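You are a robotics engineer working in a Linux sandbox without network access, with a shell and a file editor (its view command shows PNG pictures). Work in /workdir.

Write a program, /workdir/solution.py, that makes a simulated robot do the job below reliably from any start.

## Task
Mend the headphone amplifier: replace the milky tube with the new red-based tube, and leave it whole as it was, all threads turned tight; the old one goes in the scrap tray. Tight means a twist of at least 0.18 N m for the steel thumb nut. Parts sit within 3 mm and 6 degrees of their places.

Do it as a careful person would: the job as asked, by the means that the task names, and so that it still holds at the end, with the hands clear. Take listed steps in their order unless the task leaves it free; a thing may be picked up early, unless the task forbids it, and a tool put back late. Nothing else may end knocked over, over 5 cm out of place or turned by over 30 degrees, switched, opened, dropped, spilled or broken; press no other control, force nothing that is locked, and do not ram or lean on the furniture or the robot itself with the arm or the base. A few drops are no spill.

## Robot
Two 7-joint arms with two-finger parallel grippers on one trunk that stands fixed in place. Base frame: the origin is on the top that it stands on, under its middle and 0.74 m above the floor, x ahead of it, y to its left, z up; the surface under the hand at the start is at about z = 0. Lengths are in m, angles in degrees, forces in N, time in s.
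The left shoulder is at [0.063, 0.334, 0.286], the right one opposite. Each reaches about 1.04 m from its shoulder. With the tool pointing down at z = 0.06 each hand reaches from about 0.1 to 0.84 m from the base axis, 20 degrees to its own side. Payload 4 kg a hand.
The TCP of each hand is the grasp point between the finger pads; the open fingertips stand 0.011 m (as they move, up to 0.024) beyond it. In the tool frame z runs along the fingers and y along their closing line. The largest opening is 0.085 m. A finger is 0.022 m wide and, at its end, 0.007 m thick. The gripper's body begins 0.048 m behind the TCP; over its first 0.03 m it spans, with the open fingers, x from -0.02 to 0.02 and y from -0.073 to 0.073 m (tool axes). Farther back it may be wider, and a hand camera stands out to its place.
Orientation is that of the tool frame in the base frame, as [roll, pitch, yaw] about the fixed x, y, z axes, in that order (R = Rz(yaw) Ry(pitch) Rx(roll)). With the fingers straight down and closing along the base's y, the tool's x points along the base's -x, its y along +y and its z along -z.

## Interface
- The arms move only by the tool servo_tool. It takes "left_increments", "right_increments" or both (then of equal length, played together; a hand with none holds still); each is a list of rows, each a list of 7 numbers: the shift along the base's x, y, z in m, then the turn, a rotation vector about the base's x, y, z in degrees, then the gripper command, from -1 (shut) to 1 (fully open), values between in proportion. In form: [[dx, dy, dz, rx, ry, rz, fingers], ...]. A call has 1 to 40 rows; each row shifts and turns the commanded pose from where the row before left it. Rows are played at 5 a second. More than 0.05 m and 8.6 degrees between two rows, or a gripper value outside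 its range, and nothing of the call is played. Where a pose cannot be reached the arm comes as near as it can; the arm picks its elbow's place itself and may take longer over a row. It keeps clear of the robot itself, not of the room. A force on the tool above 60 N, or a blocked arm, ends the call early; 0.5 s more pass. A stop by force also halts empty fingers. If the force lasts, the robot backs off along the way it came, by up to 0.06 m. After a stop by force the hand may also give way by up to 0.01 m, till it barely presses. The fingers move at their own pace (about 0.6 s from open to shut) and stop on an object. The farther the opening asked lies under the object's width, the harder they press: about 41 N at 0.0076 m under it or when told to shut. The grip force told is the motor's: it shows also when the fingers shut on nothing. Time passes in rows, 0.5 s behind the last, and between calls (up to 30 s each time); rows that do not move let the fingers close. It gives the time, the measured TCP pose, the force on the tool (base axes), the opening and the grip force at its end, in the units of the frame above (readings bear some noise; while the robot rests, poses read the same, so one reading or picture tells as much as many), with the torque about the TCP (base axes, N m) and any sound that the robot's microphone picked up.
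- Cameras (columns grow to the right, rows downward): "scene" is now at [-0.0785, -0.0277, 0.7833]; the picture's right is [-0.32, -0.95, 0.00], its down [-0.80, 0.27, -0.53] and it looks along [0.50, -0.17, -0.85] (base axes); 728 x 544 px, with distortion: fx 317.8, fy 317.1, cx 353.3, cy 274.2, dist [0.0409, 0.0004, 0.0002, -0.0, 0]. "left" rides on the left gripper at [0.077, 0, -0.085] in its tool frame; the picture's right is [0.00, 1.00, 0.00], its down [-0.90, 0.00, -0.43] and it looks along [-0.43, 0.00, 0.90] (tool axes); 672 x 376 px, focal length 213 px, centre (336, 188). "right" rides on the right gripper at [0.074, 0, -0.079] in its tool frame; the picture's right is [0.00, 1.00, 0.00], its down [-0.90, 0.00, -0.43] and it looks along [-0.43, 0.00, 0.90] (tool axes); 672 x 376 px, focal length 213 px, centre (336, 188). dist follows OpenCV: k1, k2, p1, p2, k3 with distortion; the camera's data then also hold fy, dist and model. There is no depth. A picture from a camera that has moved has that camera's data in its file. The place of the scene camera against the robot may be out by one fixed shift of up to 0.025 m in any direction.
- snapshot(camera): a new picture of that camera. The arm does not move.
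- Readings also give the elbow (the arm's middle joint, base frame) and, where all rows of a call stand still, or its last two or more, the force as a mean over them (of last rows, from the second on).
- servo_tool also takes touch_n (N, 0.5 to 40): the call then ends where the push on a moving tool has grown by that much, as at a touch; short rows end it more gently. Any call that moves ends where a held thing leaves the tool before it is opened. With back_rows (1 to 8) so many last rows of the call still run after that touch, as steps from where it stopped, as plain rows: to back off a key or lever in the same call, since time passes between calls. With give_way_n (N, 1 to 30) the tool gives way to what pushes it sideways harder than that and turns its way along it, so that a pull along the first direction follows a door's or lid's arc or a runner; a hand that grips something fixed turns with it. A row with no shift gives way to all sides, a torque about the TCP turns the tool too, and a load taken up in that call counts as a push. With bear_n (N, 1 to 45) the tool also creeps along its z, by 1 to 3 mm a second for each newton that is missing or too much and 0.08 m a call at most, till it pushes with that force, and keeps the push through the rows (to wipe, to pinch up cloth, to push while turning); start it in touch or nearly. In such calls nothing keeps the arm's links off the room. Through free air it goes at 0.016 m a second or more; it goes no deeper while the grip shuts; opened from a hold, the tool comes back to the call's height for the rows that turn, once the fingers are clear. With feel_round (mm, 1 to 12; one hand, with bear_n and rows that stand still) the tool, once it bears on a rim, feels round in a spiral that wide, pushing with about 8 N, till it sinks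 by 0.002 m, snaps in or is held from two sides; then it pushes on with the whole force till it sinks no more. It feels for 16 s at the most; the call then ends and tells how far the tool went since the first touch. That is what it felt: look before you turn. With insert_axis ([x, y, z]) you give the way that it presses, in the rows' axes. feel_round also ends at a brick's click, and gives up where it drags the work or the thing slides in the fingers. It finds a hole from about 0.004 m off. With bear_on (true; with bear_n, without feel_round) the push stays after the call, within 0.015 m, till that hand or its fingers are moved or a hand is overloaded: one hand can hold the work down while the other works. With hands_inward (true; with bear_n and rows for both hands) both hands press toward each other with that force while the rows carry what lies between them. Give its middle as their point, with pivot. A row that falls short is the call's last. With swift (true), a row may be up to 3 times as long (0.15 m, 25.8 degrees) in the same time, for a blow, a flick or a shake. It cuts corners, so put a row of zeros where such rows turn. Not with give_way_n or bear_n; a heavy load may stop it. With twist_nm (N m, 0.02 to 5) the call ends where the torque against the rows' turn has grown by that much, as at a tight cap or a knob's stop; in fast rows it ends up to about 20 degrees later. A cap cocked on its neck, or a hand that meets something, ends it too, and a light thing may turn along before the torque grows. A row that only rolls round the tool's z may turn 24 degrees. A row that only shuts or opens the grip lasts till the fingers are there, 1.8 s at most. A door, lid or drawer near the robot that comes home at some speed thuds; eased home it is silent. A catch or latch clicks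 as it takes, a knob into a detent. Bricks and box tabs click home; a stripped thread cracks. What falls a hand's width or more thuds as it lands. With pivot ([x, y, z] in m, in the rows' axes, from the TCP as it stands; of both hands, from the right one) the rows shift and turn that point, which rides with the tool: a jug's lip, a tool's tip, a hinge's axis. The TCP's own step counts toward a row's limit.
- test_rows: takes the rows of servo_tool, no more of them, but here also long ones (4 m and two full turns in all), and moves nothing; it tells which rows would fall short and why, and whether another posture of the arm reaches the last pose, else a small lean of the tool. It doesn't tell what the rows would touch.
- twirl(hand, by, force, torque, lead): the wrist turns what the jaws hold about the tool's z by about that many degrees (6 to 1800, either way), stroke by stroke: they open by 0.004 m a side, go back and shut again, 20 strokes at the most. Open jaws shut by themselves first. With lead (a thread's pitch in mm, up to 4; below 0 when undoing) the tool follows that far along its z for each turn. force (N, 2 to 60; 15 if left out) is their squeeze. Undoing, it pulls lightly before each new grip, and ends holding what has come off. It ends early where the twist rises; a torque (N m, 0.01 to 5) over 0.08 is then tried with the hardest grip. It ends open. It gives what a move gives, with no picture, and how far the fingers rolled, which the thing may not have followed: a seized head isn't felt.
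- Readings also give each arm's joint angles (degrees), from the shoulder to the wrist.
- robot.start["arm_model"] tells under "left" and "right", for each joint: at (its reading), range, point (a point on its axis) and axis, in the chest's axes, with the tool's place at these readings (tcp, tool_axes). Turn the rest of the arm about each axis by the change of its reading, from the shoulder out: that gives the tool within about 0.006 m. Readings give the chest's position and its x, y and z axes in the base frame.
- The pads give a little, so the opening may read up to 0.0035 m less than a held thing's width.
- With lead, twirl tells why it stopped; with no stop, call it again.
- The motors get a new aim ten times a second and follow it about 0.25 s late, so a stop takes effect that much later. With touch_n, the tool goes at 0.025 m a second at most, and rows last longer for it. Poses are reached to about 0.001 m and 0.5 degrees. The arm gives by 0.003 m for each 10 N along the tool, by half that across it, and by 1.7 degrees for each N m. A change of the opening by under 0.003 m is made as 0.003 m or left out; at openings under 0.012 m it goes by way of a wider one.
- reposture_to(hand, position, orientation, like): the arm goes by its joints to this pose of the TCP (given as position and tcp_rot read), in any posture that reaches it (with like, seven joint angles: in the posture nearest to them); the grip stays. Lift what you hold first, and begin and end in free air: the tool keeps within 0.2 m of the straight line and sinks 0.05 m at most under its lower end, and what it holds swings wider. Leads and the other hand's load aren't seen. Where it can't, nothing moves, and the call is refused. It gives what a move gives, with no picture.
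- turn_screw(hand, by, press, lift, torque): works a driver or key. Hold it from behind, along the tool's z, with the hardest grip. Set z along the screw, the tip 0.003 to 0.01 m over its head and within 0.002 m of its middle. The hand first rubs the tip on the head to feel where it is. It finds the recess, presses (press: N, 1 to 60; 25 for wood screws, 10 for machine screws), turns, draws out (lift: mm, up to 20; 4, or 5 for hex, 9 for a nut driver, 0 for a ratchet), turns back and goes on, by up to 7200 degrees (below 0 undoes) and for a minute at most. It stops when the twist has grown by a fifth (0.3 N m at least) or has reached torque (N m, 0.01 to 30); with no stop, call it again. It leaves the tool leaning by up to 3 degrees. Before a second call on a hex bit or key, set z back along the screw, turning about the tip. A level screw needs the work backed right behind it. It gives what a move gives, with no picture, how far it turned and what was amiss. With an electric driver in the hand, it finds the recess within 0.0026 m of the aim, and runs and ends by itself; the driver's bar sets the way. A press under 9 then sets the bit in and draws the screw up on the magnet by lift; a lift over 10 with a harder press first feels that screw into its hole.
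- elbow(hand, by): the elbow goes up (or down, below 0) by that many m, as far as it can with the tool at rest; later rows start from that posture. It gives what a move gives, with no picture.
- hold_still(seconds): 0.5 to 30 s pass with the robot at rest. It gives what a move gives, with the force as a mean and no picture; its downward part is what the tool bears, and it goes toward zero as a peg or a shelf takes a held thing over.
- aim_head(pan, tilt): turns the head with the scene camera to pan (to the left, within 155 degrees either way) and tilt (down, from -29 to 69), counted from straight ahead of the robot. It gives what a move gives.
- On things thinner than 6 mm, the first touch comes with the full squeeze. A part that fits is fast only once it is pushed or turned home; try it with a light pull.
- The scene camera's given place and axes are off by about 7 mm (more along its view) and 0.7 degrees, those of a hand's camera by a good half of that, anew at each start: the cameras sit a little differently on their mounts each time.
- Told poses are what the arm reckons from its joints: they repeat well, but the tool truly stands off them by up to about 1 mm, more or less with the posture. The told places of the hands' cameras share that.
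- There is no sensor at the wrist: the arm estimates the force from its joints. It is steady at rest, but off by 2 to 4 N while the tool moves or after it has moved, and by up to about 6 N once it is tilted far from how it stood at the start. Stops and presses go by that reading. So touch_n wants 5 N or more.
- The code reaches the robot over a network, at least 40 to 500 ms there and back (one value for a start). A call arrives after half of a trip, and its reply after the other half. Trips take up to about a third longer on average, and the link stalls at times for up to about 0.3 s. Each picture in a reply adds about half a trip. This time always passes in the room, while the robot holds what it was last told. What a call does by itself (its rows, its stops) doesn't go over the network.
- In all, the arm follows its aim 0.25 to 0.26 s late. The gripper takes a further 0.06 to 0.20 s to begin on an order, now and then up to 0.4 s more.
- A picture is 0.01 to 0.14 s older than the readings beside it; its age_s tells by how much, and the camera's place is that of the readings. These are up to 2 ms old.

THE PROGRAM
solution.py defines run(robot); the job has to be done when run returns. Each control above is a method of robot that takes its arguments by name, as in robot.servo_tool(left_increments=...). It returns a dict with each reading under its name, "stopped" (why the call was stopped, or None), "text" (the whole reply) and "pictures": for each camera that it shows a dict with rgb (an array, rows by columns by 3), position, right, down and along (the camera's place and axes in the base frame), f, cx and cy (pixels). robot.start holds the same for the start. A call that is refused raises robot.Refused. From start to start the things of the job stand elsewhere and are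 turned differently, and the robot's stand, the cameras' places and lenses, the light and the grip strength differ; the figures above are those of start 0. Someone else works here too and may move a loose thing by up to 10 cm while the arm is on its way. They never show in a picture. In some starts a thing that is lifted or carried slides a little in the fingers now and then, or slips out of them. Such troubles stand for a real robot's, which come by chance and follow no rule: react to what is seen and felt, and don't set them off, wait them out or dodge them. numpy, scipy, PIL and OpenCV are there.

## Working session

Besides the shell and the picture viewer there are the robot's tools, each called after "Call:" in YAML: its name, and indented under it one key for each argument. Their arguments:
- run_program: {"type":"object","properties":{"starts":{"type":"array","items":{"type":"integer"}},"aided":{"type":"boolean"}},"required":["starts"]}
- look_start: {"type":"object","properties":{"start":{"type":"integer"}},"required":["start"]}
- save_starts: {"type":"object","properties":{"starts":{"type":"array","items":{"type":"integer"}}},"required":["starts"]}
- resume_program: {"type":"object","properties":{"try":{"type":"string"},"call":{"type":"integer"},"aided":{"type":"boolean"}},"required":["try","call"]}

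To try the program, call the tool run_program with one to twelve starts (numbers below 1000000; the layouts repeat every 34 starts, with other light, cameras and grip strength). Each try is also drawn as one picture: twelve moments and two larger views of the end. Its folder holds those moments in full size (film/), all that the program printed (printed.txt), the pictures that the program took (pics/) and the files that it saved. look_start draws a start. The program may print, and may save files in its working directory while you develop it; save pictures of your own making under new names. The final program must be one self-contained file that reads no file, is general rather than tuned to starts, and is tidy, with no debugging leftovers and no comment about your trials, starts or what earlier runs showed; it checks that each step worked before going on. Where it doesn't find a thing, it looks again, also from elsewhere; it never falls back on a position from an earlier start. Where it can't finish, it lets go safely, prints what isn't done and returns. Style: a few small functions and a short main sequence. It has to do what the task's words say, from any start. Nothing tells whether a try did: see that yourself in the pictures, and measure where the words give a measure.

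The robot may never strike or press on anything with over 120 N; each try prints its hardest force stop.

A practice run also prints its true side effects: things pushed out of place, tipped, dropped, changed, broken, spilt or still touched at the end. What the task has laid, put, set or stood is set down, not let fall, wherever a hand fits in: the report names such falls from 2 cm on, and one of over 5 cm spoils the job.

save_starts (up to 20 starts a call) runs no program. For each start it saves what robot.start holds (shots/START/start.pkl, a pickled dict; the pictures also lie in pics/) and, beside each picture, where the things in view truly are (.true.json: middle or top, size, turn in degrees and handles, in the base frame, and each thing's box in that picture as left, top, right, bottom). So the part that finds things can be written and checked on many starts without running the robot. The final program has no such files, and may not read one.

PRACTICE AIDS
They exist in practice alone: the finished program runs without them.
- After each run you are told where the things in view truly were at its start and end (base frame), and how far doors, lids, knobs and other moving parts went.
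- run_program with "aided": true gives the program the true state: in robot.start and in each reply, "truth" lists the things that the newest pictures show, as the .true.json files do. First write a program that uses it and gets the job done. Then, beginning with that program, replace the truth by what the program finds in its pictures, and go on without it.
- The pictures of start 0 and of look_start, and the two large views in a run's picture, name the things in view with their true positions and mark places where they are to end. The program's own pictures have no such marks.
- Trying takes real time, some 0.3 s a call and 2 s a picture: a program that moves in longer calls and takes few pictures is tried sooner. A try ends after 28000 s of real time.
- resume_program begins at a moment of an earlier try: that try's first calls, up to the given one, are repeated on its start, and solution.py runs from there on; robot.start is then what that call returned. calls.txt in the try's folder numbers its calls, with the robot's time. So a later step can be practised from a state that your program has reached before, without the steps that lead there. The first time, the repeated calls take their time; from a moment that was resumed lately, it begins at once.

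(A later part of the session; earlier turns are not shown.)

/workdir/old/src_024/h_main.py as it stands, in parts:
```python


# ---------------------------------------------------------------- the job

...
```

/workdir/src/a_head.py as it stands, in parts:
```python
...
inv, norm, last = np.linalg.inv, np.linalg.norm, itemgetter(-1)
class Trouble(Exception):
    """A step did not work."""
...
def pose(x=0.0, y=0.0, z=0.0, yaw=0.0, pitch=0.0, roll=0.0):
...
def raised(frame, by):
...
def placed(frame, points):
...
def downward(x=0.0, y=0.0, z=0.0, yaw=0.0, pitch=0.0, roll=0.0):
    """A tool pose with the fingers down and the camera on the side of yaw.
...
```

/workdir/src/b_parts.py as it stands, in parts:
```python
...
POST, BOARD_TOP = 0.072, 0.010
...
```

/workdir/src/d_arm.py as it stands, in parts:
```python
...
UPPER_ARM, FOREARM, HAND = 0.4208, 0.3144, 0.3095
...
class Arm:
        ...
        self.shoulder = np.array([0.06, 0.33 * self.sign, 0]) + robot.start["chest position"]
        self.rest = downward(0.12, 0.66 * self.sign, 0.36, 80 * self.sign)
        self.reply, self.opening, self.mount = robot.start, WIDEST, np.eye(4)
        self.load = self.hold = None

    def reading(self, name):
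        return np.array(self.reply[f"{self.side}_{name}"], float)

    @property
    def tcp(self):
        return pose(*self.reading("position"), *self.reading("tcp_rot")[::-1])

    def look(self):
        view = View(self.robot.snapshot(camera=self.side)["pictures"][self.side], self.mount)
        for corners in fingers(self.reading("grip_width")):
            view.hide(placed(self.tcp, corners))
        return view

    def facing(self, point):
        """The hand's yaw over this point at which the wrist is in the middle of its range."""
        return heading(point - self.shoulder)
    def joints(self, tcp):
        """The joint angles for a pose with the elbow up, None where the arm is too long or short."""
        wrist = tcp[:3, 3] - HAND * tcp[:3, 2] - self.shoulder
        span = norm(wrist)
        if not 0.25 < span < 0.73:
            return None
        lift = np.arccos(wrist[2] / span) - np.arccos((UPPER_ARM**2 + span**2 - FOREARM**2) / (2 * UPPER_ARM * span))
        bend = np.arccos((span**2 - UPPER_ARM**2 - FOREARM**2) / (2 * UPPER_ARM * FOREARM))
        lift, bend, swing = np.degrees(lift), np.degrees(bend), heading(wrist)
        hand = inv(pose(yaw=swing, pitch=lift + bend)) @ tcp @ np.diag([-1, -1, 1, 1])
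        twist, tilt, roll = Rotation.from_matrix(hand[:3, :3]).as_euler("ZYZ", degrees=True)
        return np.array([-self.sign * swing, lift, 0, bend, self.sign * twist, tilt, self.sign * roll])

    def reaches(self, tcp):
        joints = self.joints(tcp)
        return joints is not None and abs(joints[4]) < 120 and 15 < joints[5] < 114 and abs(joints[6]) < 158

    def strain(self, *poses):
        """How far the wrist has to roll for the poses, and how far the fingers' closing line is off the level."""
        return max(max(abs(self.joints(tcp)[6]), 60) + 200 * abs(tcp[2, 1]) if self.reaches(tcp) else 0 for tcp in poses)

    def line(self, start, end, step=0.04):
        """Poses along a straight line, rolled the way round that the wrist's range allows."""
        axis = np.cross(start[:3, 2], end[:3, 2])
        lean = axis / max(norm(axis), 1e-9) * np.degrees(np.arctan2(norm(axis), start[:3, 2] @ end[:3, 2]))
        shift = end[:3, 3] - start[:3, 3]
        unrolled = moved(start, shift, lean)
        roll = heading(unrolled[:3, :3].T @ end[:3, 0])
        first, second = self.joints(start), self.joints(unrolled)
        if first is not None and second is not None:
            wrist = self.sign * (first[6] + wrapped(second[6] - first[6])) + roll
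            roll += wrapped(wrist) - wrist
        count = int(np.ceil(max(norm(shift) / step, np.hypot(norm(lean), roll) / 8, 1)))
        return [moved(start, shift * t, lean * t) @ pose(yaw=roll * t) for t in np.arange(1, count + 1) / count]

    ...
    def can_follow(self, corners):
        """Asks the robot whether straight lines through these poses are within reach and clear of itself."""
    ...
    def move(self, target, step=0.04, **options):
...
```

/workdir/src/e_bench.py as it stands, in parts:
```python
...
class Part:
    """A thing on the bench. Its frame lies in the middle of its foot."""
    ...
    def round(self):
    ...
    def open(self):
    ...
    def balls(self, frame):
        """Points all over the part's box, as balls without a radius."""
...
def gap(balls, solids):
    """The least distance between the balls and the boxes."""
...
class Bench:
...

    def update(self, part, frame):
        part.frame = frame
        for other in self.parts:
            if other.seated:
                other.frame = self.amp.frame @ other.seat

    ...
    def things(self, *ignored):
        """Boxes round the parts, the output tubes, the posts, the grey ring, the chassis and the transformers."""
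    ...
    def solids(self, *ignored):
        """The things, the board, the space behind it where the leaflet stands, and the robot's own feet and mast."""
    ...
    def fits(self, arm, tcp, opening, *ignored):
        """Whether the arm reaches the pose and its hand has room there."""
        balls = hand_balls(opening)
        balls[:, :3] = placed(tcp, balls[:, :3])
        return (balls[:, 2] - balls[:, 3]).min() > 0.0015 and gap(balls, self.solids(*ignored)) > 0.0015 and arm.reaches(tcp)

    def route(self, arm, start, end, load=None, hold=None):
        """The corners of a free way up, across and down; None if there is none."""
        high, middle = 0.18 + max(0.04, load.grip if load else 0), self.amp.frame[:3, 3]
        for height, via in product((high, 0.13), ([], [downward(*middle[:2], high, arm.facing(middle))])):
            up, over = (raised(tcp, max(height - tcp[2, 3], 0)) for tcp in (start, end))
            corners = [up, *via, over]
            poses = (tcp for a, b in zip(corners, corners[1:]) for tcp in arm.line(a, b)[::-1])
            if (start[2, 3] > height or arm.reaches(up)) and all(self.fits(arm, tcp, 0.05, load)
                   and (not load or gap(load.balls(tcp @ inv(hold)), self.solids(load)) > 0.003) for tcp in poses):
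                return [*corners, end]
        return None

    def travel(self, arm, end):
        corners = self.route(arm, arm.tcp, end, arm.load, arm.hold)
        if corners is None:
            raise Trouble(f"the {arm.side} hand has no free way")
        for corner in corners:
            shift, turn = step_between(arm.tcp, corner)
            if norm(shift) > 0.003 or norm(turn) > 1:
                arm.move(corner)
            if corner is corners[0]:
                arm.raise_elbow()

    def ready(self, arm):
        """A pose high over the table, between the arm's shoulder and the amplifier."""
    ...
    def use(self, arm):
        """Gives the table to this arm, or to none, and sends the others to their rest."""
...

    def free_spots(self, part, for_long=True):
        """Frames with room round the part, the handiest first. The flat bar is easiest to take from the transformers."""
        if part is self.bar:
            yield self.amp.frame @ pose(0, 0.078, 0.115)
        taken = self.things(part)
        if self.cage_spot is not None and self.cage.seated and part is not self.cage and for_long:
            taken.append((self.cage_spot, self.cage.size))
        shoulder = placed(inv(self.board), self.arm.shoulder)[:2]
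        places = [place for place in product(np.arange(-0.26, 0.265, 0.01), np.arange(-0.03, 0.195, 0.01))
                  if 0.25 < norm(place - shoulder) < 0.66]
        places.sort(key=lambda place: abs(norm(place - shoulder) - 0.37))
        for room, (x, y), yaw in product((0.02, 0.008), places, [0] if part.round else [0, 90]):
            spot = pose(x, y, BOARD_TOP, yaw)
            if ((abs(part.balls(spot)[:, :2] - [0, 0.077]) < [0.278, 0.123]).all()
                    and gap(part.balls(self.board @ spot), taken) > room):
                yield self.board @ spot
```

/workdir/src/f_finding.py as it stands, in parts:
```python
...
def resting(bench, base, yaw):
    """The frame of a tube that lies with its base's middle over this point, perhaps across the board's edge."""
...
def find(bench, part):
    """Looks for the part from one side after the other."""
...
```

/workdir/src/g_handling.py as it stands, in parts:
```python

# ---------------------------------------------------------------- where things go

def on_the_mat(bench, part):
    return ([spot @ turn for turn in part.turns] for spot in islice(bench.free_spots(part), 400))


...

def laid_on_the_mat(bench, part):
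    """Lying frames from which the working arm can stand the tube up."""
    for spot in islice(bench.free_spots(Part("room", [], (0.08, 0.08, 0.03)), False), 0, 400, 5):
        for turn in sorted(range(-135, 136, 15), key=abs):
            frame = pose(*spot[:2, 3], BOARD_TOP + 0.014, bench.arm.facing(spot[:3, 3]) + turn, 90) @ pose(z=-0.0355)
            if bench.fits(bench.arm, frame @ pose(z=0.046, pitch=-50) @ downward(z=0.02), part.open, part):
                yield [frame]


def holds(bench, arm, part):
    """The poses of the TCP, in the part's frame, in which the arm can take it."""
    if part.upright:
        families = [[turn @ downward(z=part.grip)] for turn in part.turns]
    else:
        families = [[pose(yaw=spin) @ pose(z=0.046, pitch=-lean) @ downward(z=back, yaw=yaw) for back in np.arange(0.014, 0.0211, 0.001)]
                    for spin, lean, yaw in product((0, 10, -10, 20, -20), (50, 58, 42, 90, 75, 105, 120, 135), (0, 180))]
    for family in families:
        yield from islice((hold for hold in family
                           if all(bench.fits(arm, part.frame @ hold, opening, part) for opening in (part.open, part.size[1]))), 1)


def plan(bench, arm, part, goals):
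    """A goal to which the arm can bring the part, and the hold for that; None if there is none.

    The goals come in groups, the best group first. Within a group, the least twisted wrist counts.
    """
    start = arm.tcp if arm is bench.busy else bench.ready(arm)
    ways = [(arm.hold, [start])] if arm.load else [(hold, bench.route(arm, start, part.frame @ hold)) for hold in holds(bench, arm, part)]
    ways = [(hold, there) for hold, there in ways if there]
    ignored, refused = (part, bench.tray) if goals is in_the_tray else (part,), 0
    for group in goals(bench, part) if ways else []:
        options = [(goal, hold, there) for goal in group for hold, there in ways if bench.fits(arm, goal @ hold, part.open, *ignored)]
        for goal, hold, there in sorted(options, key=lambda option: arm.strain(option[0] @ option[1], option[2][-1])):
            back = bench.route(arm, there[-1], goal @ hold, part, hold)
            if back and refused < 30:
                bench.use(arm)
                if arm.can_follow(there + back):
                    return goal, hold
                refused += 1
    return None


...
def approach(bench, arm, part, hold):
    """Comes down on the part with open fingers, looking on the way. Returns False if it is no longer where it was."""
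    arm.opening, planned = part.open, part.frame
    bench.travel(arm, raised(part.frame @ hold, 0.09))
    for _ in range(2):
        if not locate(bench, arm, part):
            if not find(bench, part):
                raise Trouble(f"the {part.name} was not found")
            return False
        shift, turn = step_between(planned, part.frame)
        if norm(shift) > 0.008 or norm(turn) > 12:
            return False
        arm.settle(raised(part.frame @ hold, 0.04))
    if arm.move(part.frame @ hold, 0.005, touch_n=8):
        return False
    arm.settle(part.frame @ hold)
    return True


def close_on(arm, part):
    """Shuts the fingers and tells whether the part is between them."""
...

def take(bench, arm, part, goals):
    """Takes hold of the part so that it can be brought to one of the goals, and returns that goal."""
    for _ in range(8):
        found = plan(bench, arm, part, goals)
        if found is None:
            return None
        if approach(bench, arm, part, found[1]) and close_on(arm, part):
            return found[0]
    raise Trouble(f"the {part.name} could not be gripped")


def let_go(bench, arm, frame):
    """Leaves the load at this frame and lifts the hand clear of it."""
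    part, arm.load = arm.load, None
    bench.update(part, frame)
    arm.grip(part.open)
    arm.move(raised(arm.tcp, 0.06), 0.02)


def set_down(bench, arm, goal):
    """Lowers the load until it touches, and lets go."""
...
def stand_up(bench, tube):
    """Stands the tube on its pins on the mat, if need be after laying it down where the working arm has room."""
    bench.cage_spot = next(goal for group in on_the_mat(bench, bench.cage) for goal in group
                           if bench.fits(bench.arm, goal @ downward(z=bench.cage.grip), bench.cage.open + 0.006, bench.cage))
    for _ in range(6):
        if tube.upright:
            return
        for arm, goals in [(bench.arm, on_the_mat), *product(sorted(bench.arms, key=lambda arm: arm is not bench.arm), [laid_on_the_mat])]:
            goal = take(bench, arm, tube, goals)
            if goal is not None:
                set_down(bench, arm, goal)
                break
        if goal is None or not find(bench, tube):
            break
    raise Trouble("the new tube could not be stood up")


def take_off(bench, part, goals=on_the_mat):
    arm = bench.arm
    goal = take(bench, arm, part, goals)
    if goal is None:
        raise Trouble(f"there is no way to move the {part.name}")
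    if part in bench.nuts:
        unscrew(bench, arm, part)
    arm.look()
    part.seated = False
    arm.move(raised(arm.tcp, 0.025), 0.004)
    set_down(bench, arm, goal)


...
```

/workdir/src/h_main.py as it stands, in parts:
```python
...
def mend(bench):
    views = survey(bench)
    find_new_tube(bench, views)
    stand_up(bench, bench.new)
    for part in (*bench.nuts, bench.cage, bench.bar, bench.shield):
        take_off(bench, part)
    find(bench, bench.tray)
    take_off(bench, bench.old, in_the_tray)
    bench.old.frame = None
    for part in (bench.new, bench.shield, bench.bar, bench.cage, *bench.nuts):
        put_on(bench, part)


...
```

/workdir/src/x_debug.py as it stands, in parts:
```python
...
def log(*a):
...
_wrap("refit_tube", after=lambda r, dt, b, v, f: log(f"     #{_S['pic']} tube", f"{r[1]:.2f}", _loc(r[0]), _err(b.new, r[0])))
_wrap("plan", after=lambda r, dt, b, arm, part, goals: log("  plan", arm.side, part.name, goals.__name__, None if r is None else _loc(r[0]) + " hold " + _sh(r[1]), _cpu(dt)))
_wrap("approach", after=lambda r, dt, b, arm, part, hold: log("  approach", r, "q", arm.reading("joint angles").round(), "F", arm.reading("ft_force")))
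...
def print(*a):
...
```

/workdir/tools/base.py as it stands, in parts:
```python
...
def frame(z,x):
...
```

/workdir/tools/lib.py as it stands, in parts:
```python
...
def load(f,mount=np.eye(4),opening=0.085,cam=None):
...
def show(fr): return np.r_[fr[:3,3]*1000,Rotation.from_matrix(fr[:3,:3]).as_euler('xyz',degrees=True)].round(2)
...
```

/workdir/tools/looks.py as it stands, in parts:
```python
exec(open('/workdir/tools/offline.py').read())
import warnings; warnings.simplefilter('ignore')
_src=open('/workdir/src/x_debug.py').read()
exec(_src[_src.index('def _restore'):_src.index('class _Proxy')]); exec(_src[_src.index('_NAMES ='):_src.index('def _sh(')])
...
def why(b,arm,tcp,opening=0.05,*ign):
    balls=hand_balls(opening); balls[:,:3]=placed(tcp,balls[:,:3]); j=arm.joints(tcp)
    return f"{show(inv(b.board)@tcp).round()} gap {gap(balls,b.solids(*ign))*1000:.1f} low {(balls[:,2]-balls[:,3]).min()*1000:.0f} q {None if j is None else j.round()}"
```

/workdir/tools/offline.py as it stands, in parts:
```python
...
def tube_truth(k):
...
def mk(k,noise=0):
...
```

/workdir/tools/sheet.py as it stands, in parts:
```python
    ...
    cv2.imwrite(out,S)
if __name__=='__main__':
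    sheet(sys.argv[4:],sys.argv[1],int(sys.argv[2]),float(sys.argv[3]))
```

```bash
cd /workdir && cat > tools/ed.py <<'EOF'
import os; os.chdir('/workdir')
def sub(f,a,b):
    f='src/'+f; s=open(f).read(); assert s.count(a)==1,(f,a,s.count(a)); open(f,'w').write(s.replace(a,b))
def between(f,a,b,new):
    f='src/'+f; s=open(f).read(); assert s.count(a)==1,(f,a,s.count(a)); i=s.index(a); j=s.index(b,i+1) if b else len(s); open(f,'w').write(s[:i]+new+s[j:])
EOF
python3 - <<'EOF'
exec(open('/workdir/tools/ed.py').read())
between('d_arm.py','    def reaches(','    def line(','''    def strain(self, *poses):
        """How near the poses bring the elbow or the wrist to the end of its range, which is at 1."""
        angles = np.array([self.joints(tcp)[3:] for tcp in poses])
        return np.nan_to_num(abs(angles - [75, 0, 60, 0]) / [70, 130, 57, 175], nan=2).max()

''')
between('d_arm.py','''        """The joint angles for a pose''','''        lift = np.arccos''','''        """The joint angles for a pose with the elbow up; not a number where the arm is too long or short."""
        wrist = tcp[:3, 3] - HAND * tcp[:3, 2] - self.shoulder
        span = norm(wrist)
        if not 0.24 < span < 0.731:
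            return np.full(7, np.nan)
''')
sub('d_arm.py','if first is not None and second is not None:','if np.isfinite(first + second).all():')
sub('e_bench.py','and arm.reaches(tcp)','and arm.strain(tcp) < 0.98')
between('e_bench.py','        high, middle =','    def travel(','''        high = 0.18 + max(0.04, load.grip if load else 0)
        stops = [downward(*frame[:2, 3], high, arm.facing(frame[:3, 3])) for frame in (start, self.amp.frame, end)]
        for via, height in product(([], stops[1:2], stops[::2], stops), (high, 0.13)):
            up, over = (raised(tcp, max(height - tcp[2, 3], 0)) for tcp in (start, end))
            corners = [up, *via, over]
            poses = (tcp for a, b in zip(corners, corners[1:]) for tcp in arm.line(a, b)[::-1])
            if (start[2, 3] > height or arm.strain(up) < 0.98) and arm.strain(over, *via) < 0.98 and all(
                    self.fits(arm, tcp, 0.05, load) and (not load or gap(load.balls(tcp @ inv(hold)), self.solids(load)) > 0.003)
                    for tcp in poses):
                return [*corners, end]
        return None

''')
between('g_handling.py','def laid_on_the_mat(','def holds(','''def laid_on_the_mat(bench, part):
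    """Lying frames from which the working arm can stand the tube up with ease."""
    hold = pose(z=0.046, pitch=-50) @ downward(z=0.02)
    for spot in islice(bench.free_spots(Part("room", [], (0.08, 0.08, 0.03)), False), 0, 400, 5):
        frames = [pose(*spot[:2, 3], BOARD_TOP + 0.014, yaw, 90) @ pose(z=-0.0355) for yaw in range(0, 360, 15)]
        yield [frame for frame in frames if bench.arm.strain(frame @ hold, raised(frame @ hold, 0.1)) < 0.75
               and bench.fits(bench.arm, frame @ hold, part.open + 0.01, part)]


''')
between('g_handling.py','def plan(','# ------','''def plan(bench, arm, part, goals, most=0.98):
    """A goal to which the arm can bring the part with at most this strain, and the hold for that; None if there is none.

    The goals come in groups, the best group first. Within a group, little strain and level fingers count.
    """
    start = arm.tcp if arm is bench.busy else bench.ready(arm)
    ways = [(arm.hold, [start])] if arm.load else [
        (hold, bench.route(arm, start, part.frame @ hold)) for hold in holds(bench, arm, part)
        if arm.strain(part.frame @ hold, raised(part.frame @ hold, 0.09)) < most]
    ways = [(hold, there) for hold, there in ways if there]
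    ignored, refused = (part, bench.tray) if goals is in_the_tray else (part,), 0
    for group in goals(bench, part) if ways else []:
        options = [(max(arm.strain(goal @ hold, raised(goal @ hold, 0.06), there[-1]), 0.4), abs(there[-1][2, 1]), goal, hold, there)
                   for goal in group for hold, there in ways if bench.fits(arm, goal @ hold, part.open, *ignored)]
        for strain, _, goal, hold, there in sorted(options, key=lambda option: option[0] + option[1]):
            back = (strain < most and refused < 30 and bench.route(arm, raised(goal @ hold, 0.06), bench.ready(arm))
                    and bench.route(arm, there[-1], goal @ hold, part, hold))
            if back:
                bench.use(arm)
                if arm.can_follow(there + back):
                    return goal, hold
                refused += 1
    return None


''')
between('g_handling.py','def take(','def let_go(','''def take(bench, part, *choices):
    """Takes hold of the part by the first choice of arm and goals that is possible. Returns the arm and the goal."""
    for _ in range(8):
        plans = ((arm, plan(bench, arm, part, goals, most)) for most in (0.85, 0.97) for arm, goals in choices)
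        arm, found = next(filter(last, plans), (None, None))
        if found is None:
            raise Trouble(f"there is no way to move the {part.name}")
        if approach(bench, arm, part, found[1]) and close_on(arm, part):
            return arm, found[0]
    raise Trouble(f"the {part.name} could not be gripped")


''')
between('g_handling.py','''        for arm, goals in [(bench.arm, on_the_mat)''','    raise Trouble("the new tube could not be stood','''        set_down(bench, *take(bench, tube, (bench.arm, on_the_mat), (bench.arm, laid_on_the_mat), (bench.helper, laid_on_the_mat)))
        find(bench, tube)
''')
sub('g_handling.py','''    arm = bench.arm
    goal = take(bench, arm, part, goals)
    if goal is None:
        raise Trouble(f"there is no way to move the {part.name}")
''','''    arm, goal = take(bench, part, (bench.arm, goals))
''')
sub('g_handling.py','''    arm = bench.arm
    goal = take(bench, arm, part, in_its_seat)
    if goal is None:
        raise Trouble(f"there is no way to move the {part.name}")
''','''    arm, goal = take(bench, part, (bench.arm, in_its_seat))
''')
sub('e_bench.py','''    def update(self''','''    @property
    def helper(self):
        return self.arms[self.arm is self.arms[0]]

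    def update(self''')
sub('x_debug.py','b, arm, part, goals: log("  plan", arm.side, part.name, goals.__name__,','b, arm, part, goals, most=0: log("  plan", arm.side, part.name, goals.__name__, most,')
EOF
sed -i 's/{None if j is None else j.round()}/{j.round()}/' tools/looks.py
cat > /tmp/u4.py <<'EOF'
exec(open('/workdir/tools/offline.py').read())
import warnings; warnings.simplefilter('ignore')
def loc(b,f): return str(show(inv(b.board)@f)[[0,1]].round().astype(int).tolist()).replace(' ','')
def first(b,part,*choices):
    for most in (0.85,0.97):
        for i,(a,g) in enumerate(choices):
            f=plan(b,a,part,g,most)
            if f: return i,a,f
    return None,None,None
def dry(k,h,full):
    b,T=mk(k,1); arm=b.arm; out=[]
    b.cage_spot=next(goal for group in on_the_mat(b,b.cage) for goal in group if b.fits(arm,goal@downward(z=b.cage.grip),b.cage.open+0.006,b.cage))
    t=tube_truth(k) or dict(centre=[0.121,-0.508,0.014])
    b.new.frame=resting(b,placed(pose(*t['centre'],h),np.array([-0.017,0,0])),h)
    for _ in range(3):
        if b.new.upright: break
        i,a,f=first(b,b.new,(arm,on_the_mat),(arm,laid_on_the_mat),(b.helper,laid_on_the_mat))
        if not f: return out+['FAIL']
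        out.append('SLO'[i]+'%d/%.2f'%(np.degrees(np.arccos(-f[1][2,2])),a.strain(b.new.frame@f[1],f[0]@f[1]))); b.new.frame=f[0]
    out.append(loc(b,b.new.frame))
    if not full: return out
    for part,goals in [(p,on_the_mat) for p in (*b.nuts,b.cage,b.bar,b.shield)]+[(b.old,in_the_tray)]+[(p,in_its_seat) for p in (b.new,b.shield,b.bar,b.cage,*b.nuts)]:
        i,a,f=first(b,part,(arm,goals))
        if not f: return out+['FAIL '+part.name]
        out.append('%.2f'%arm.strain(part.frame@f[1],f[0]@f[1])+(loc(b,f[0]) if goals is on_the_mat else 't%d'%np.degrees(np.arccos(f[0][2,2])) if goals is in_the_tray else ''))
        part.seated=goals is in_its_seat; part.frame=f[0] if part is not b.old else None
    return out
if __name__=='__main__':
  for k in map(int,sys.argv[1:]):
    for h in (20,200):
        t0=time.time(); print(k,h,*dry(k,h,True),round(time.time()-t0),'s',flush=True)
EOF
python3 /tmp/u4.py 0 1 2
```

```text
0 20 L75/0.40 S42/0.85 [-250,80] 0.65[-180,90] 0.65[180,0] 0.73[-180,160] 0.77[0,78] 0.70[250,60] 0.69t59 0.61 0.70 0.77 0.73 0.65 0.65 36 s
0 200 S58/0.76 [-210,120] 0.66[-170,80] 0.66[-250,180] 0.74[170,50] 0.77[0,78] 0.69[250,60] 0.61t59 0.63 0.69 0.77 0.74 0.66 0.66 2 s
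1 20 S58/0.66 [-150,90] 0.82[-210,90] 0.39[-50,170] 0.60[-180,160] 0.34[0,78] 0.37[10,150] 0.71t51 0.68 0.37 0.34 0.60 0.82 0.39 2 s
1 200 L105/0.69 S58/0.79 [-150,90] 0.80[-200,90] 0.39[-50,170] 0.59[-180,160] 0.34[0,78] 0.38[10,150] 0.71t51 0.73 0.38 0.34 0.59 0.80 0.39 5 s
2 20 S58/0.84 [260,50] FAIL left thumb nut 1 s
2 200 L105/0.64 S58/0.82 [260,50] FAIL left thumb nut 3 s
```

```bash
cd /workdir && python3 - <<'EOF'
exec(open('/workdir/tools/ed.py').read())
between('e_bench.py','    def free_spots(',None,'''    def free_spots(self, part):
        """Frames with room round the part, the handiest first. The flat bar is easiest to take from the transformers."""
        taken, spots = self.things(part), []
        if self.cage_spot is not None and part in self.nuts:
            taken.append((self.cage_spot, self.cage.size))
        for x, y, yaw in product(np.arange(-0.26, 0.27, 0.015), np.arange(-0.02, 0.2, 0.015), [0] if part.round else [0, 90]):
            spot = self.board @ pose(x, y, BOARD_TOP, yaw)
            away = norm((spot[:3, 3] - self.arm.shoulder)[:2])
            if 0.25 < away < 0.66 and (abs(part.balls(inv(self.board) @ spot)[:, :2] - [0, 0.077]) < [0.28, 0.125]).all():
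                room = gap(part.balls(spot), taken)
                if room > 0.008:
                    spots.append((spot, abs(away - 0.37) + 20 * max(0.02 - room, 0)))
        return [self.amp.frame @ pose(0, 0.078, 0.115)] * (part is self.bar) + [spot for spot, _ in sorted(spots, key=last)]
''')
sub('g_handling.py','for spot in islice(bench.free_spots(part), 400))','for spot in bench.free_spots(part))')
sub('g_handling.py','islice(bench.free_spots(Part("room", [], (0.08, 0.08, 0.03)), False), 0, 400, 5)','bench.free_spots(Part("room", [], (0.08, 0.08, 0.03)))')
sub('g_handling.py','def holds(','''def hover(tcp):
    return raised(tcp, np.clip(0.22 - tcp[2, 3], 0.04, 0.09))


def holds(''')
sub('g_handling.py','raised(part.frame @ hold, 0.09)) < most]','hover(part.frame @ hold)) < most]')
sub('g_handling.py','bench.travel(arm, raised(part.frame @ hold, 0.09))','bench.travel(arm, hover(part.frame @ hold))')
sub('g_handling.py','raised(goal @ hold, 0.06), there[-1]','hover(goal @ hold), there[-1]')
sub('g_handling.py','bench.route(arm, raised(goal @ hold, 0.06), bench.ready(arm))','bench.route(arm, hover(goal @ hold), bench.ready(arm))')
sub('g_handling.py','arm.move(raised(arm.tcp, 0.06), 0.02)','arm.move(hover(arm.tcp), 0.02)')
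sub('g_handling.py','raised(frame @ hold, 0.1)) < 0.75','hover(frame @ hold)) < 0.75')
between('g_handling.py','    bench.cage_spot = next(','    for _ in range(6)','')
sub('h_main.py','''    stand_up(bench, bench.new)
''','''    stand_up(bench, bench.new)
    bench.cage_spot, _ = plan(bench, bench.arm, bench.cage, on_the_mat) or (None, None)
''')
s=open('/tmp/u4.py').read()
i=s.index('    b.cage_spot=next'); j=s.index('\n',i)
s=s[:i]+s[j+1:]
s=s.replace("    if not full: return out\n","    if not full: return out\n    b.cage_spot=plan(b,arm,b.cage,on_the_mat)[0]\n")
open('/tmp/u4.py','w').write(s)
EOF
python3 /tmp/u4.py 0 1 2
```

```text
0 20 L75/0.40 S42/0.85 [-260,100] 0.66[-215,130] 0.66[-170,85] 0.74[175,55] 0.76[0,78] 0.68[250,55] 0.69t59 0.60 0.68 0.76 0.74 0.66 0.66 24 s
0 200 S58/0.76 [-215,130] 0.66[-170,85] 0.68[265,55] 0.74[175,55] 0.76[0,78] 0.77[-155,145] 0.60t59 0.64 0.77 0.76 0.74 0.66 0.68 3 s
1 20 S58/0.74 [-215,175] 0.64[-155,130] 0.78[-215,115] 0.36[115,160] 0.34[0,78] 0.44[-95,160] 0.63t59 0.64 0.44 0.34 0.36 0.64 0.78 3 s
1 200 L105/0.44 S58/0.77 [-170,145] 0.69[-230,175] 0.72[-155,85] 0.36[115,160] 0.34[0,78] 0.48[-110,160] 0.64t59 0.63 0.48 0.34 0.36 0.69 0.72 4 s
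2 20 S58/0.84 [265,55] 0.58[265,115] 0.45[265,175] 0.36[175,55] 0.28[0,78] 0.37[100,160] 0.48t34 0.65 0.37 0.28 0.36 0.58 0.45 2 s
2 200 L105/0.64 S58/0.83 [265,55] 0.58[265,115] 0.45[265,175] 0.36[175,55] 0.28[0,78] 0.37[100,160] 0.48t34 0.58 0.37 0.28 0.36 0.58 0.45 4 s
```

```bash
cd /workdir && wc -l src/*.py && cat src/a_head.py src/b_parts.py
```

```text
   69 src/a_head.py
   83 src/b_parts.py
  171 src/c_vision.py
  125 src/d_arm.py
  173 src/e_bench.py
  161 src/f_finding.py
  263 src/g_handling.py
   24 src/h_main.py
   33 src/x_collect.py
  110 src/x_debug.py
 1212 total
"""Mend the headphone amplifier: swap its milky tube for the new red-based one.

Poses are 4 x 4 matrices, lengths are metres and angles are degrees. The amplifier's
frame lies on the table under the middle socket, x along the cage, y to the rear.
"""
from dataclasses import dataclass
from itertools import chain, islice, product
from operator import itemgetter

import cv2
import numpy as np
from scipy.spatial.transform import Rotation

inv, norm, last = np.linalg.inv, np.linalg.norm, itemgetter(-1)


class Trouble(Exception):
    """A step did not work."""


class Slipped(Trouble):
    """The load has left the fingers."""


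# ---------------------------------------------------------------- poses

def pose(x=0.0, y=0.0, z=0.0, yaw=0.0, pitch=0.0, roll=0.0):
    frame = np.eye(4)
    if yaw or pitch or roll:
        frame[:3, :3] = Rotation.from_euler("xyz", [roll, pitch, yaw], degrees=True).as_matrix()
    frame[:3, 3] = x, y, z
    return frame


def moved(frame, shift=(0, 0, 0), turn=(0, 0, 0)):
    """The frame shifted along, and turned about, the base's axes."""
    frame = frame.copy()
    frame[:3, :3] = cv2.Rodrigues(np.radians(turn))[0] @ frame[:3, :3]
    frame[:3, 3] += shift
    return frame


def raised(frame, by):
    return moved(frame, (0, 0, by))


def step_between(a, b):
    """The shift and the turn that take frame a to frame b."""
    return b[:3, 3] - a[:3, 3], Rotation.from_matrix(b[:3, :3] @ a[:3, :3].T).as_rotvec(degrees=True)


def placed(frame, points):
    return points @ frame[:3, :3].T + frame[:3, 3]


def wrapped(angle):
    return (angle + 180) % 360 - 180


def heading(vector):
    return np.degrees(np.arctan2(vector[1], vector[0]))


def downward(x=0.0, y=0.0, z=0.0, yaw=0.0, pitch=0.0, roll=0.0):
    """A tool pose with the fingers down and the camera on the side of yaw.

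    Pitch leans the hand toward its camera, roll along the fingers' closing line.
    """
    return pose(x, y, z, yaw, pitch, roll) @ np.diag([1.0, -1, -1, 1])


# ---------------------------------------------------------------- what things look like

def ring(radius, *heights, x=0.0, y=0.0):
    angles = np.radians(np.arange(0, 360, 10))
    return np.array([[x + radius * np.cos(a), y + radius * np.sin(a), z] for z in heights for a in angles])


def block(length, width, *heights, x=0.0, y=0.0):
    return np.array([[x + i * length / 2, y + j * width / 2, z] for z in heights for i in (-1, 1) for j in (-1, 1)])


def rounded(corners, radius):
    ball = np.vstack([ring(np.cos(a), np.sin(a))[::3] for a in np.radians(np.arange(-90, 91, 30))])
    inner = corners - radius * np.sign(corners - corners.mean(0))
    return (inner[:, None] + radius * ball).reshape(-1, 3)


def bright(rgb):
    return rgb.mean(-1)


def dark(rgb):
    return -rgb.mean(-1)


def red(rgb):
    return 0.5 * np.maximum(rgb[..., 0] - 2 * rgb[..., 1] + rgb[..., 1:].min(-1), 0)


def not_red(rgb):
    return -red(rgb)


def blue(rgb):
    return 0.5 * np.maximum(rgb[..., 2] - rgb[..., 0], 0)


def orange(rgb):
    return 0.25 * (rgb[..., 0] - rgb[..., 2])


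ANY = None
POST, BOARD_TOP = 0.072, 0.010

NUTS_ON = [(ring(0.0126, 0.166, x=x), bright) for x in (-POST, POST)]
CAGE_ON = [(block(0.178, 0.056, 0.151), ANY), (block(0.178, 0.056, 0.059, 0.151), dark)]
CHASSIS = [(rounded(block(0.0695, 0.0473, 0.05, 0.115, x=x, y=0.0784), 0.006), dark) for x in (-0.05, 0.05)] + [
    (rounded(block(0.22, 0.1483, 0.01, 0.0598, y=0.033), 0.003), bright)]
MAT = [(block(0.5705, 0.26, BOARD_TOP, y=0.077), dark)]
TRAY = [(rounded(block(0.13, 0.10, 0.0, 0.025), 0.005), orange)]
NUT = [(ring(0.0032, 0.015), dark), (ring(0.0126, 0.015), bright)]
CAGE = [(block(0.178, 0.056, 0.092), ANY), (block(0.178, 0.056, 0, 0.092), ANY)]
BAR = [(block(0.162, 0.018, 0, 0.008), blue)]
SHIELD = [(ring(0.0085, 0.076), ANY), (ring(0.019, 0.076), ANY), (ring(0.019, 0, 0.076), ANY)]
DOME = np.vstack([ring(0.0128, 0.058, 0.062), ring(0.007, 0.071)])
TUBE = [(DOME, ANY), (ring(0.014, 0.009, 0.028), red)]
LYING_TUBE = [(ring(0.014, 0.028), not_red), TUBE[1]]
FITTINGS = [(DOME + [x, 0, 0.06], ANY) for x in (-0.042, 0.042)] + [(ring(0.004, 0.06, 0.159, x=x), ANY) for x in (-POST, POST)]


def fingertip(opening):
    return 0.0245 - 1.85 * opening**2


def fingers(opening):
    """The corners of both fingers, and of the palm, in the tool frame."""
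    tip, pad = fingertip(opening), opening / 2
    finger = np.vstack([block(0.023, 0.009, tip, tip - 0.04, y=pad + 0.0045),
                        block(0.026, 0.02, tip - 0.05, y=pad + 0.02),
                        block(0.04, 0.055, -0.075, y=0.045)])
    return [finger, finger * [1, -1, 1], block(0.04, 0.06, -0.06, -0.075)]


def hand_balls(opening):
    """Balls (x, y, z, radius) that cover the hand and the wrist, in the tool frame."""
    tip, pad = fingertip(opening), opening / 2
    half = [(*corner, 0) for corner in block(0.022, 0.007, tip, tip - 0.015, y=pad + 0.0035)] + [
        (0, pad + 0.01, tip - 0.033, 0.015), (0, pad + 0.018, tip - 0.051, 0.018), (0, 0.05, -0.075, 0.025),
        (0.08, 0, -0.09, 0.03), (-0.045, 0, -0.085, 0.02), (0.055, 0.045, -0.16, 0.035),
        (0, 0, -0.11, 0.045), (0, 0, -0.17, 0.06), (0, 0, -0.24, 0.06), (0, 0, -0.31, 0.06)]
    return np.vstack([half, np.multiply(half, [1, -1, 1, 1])])
```

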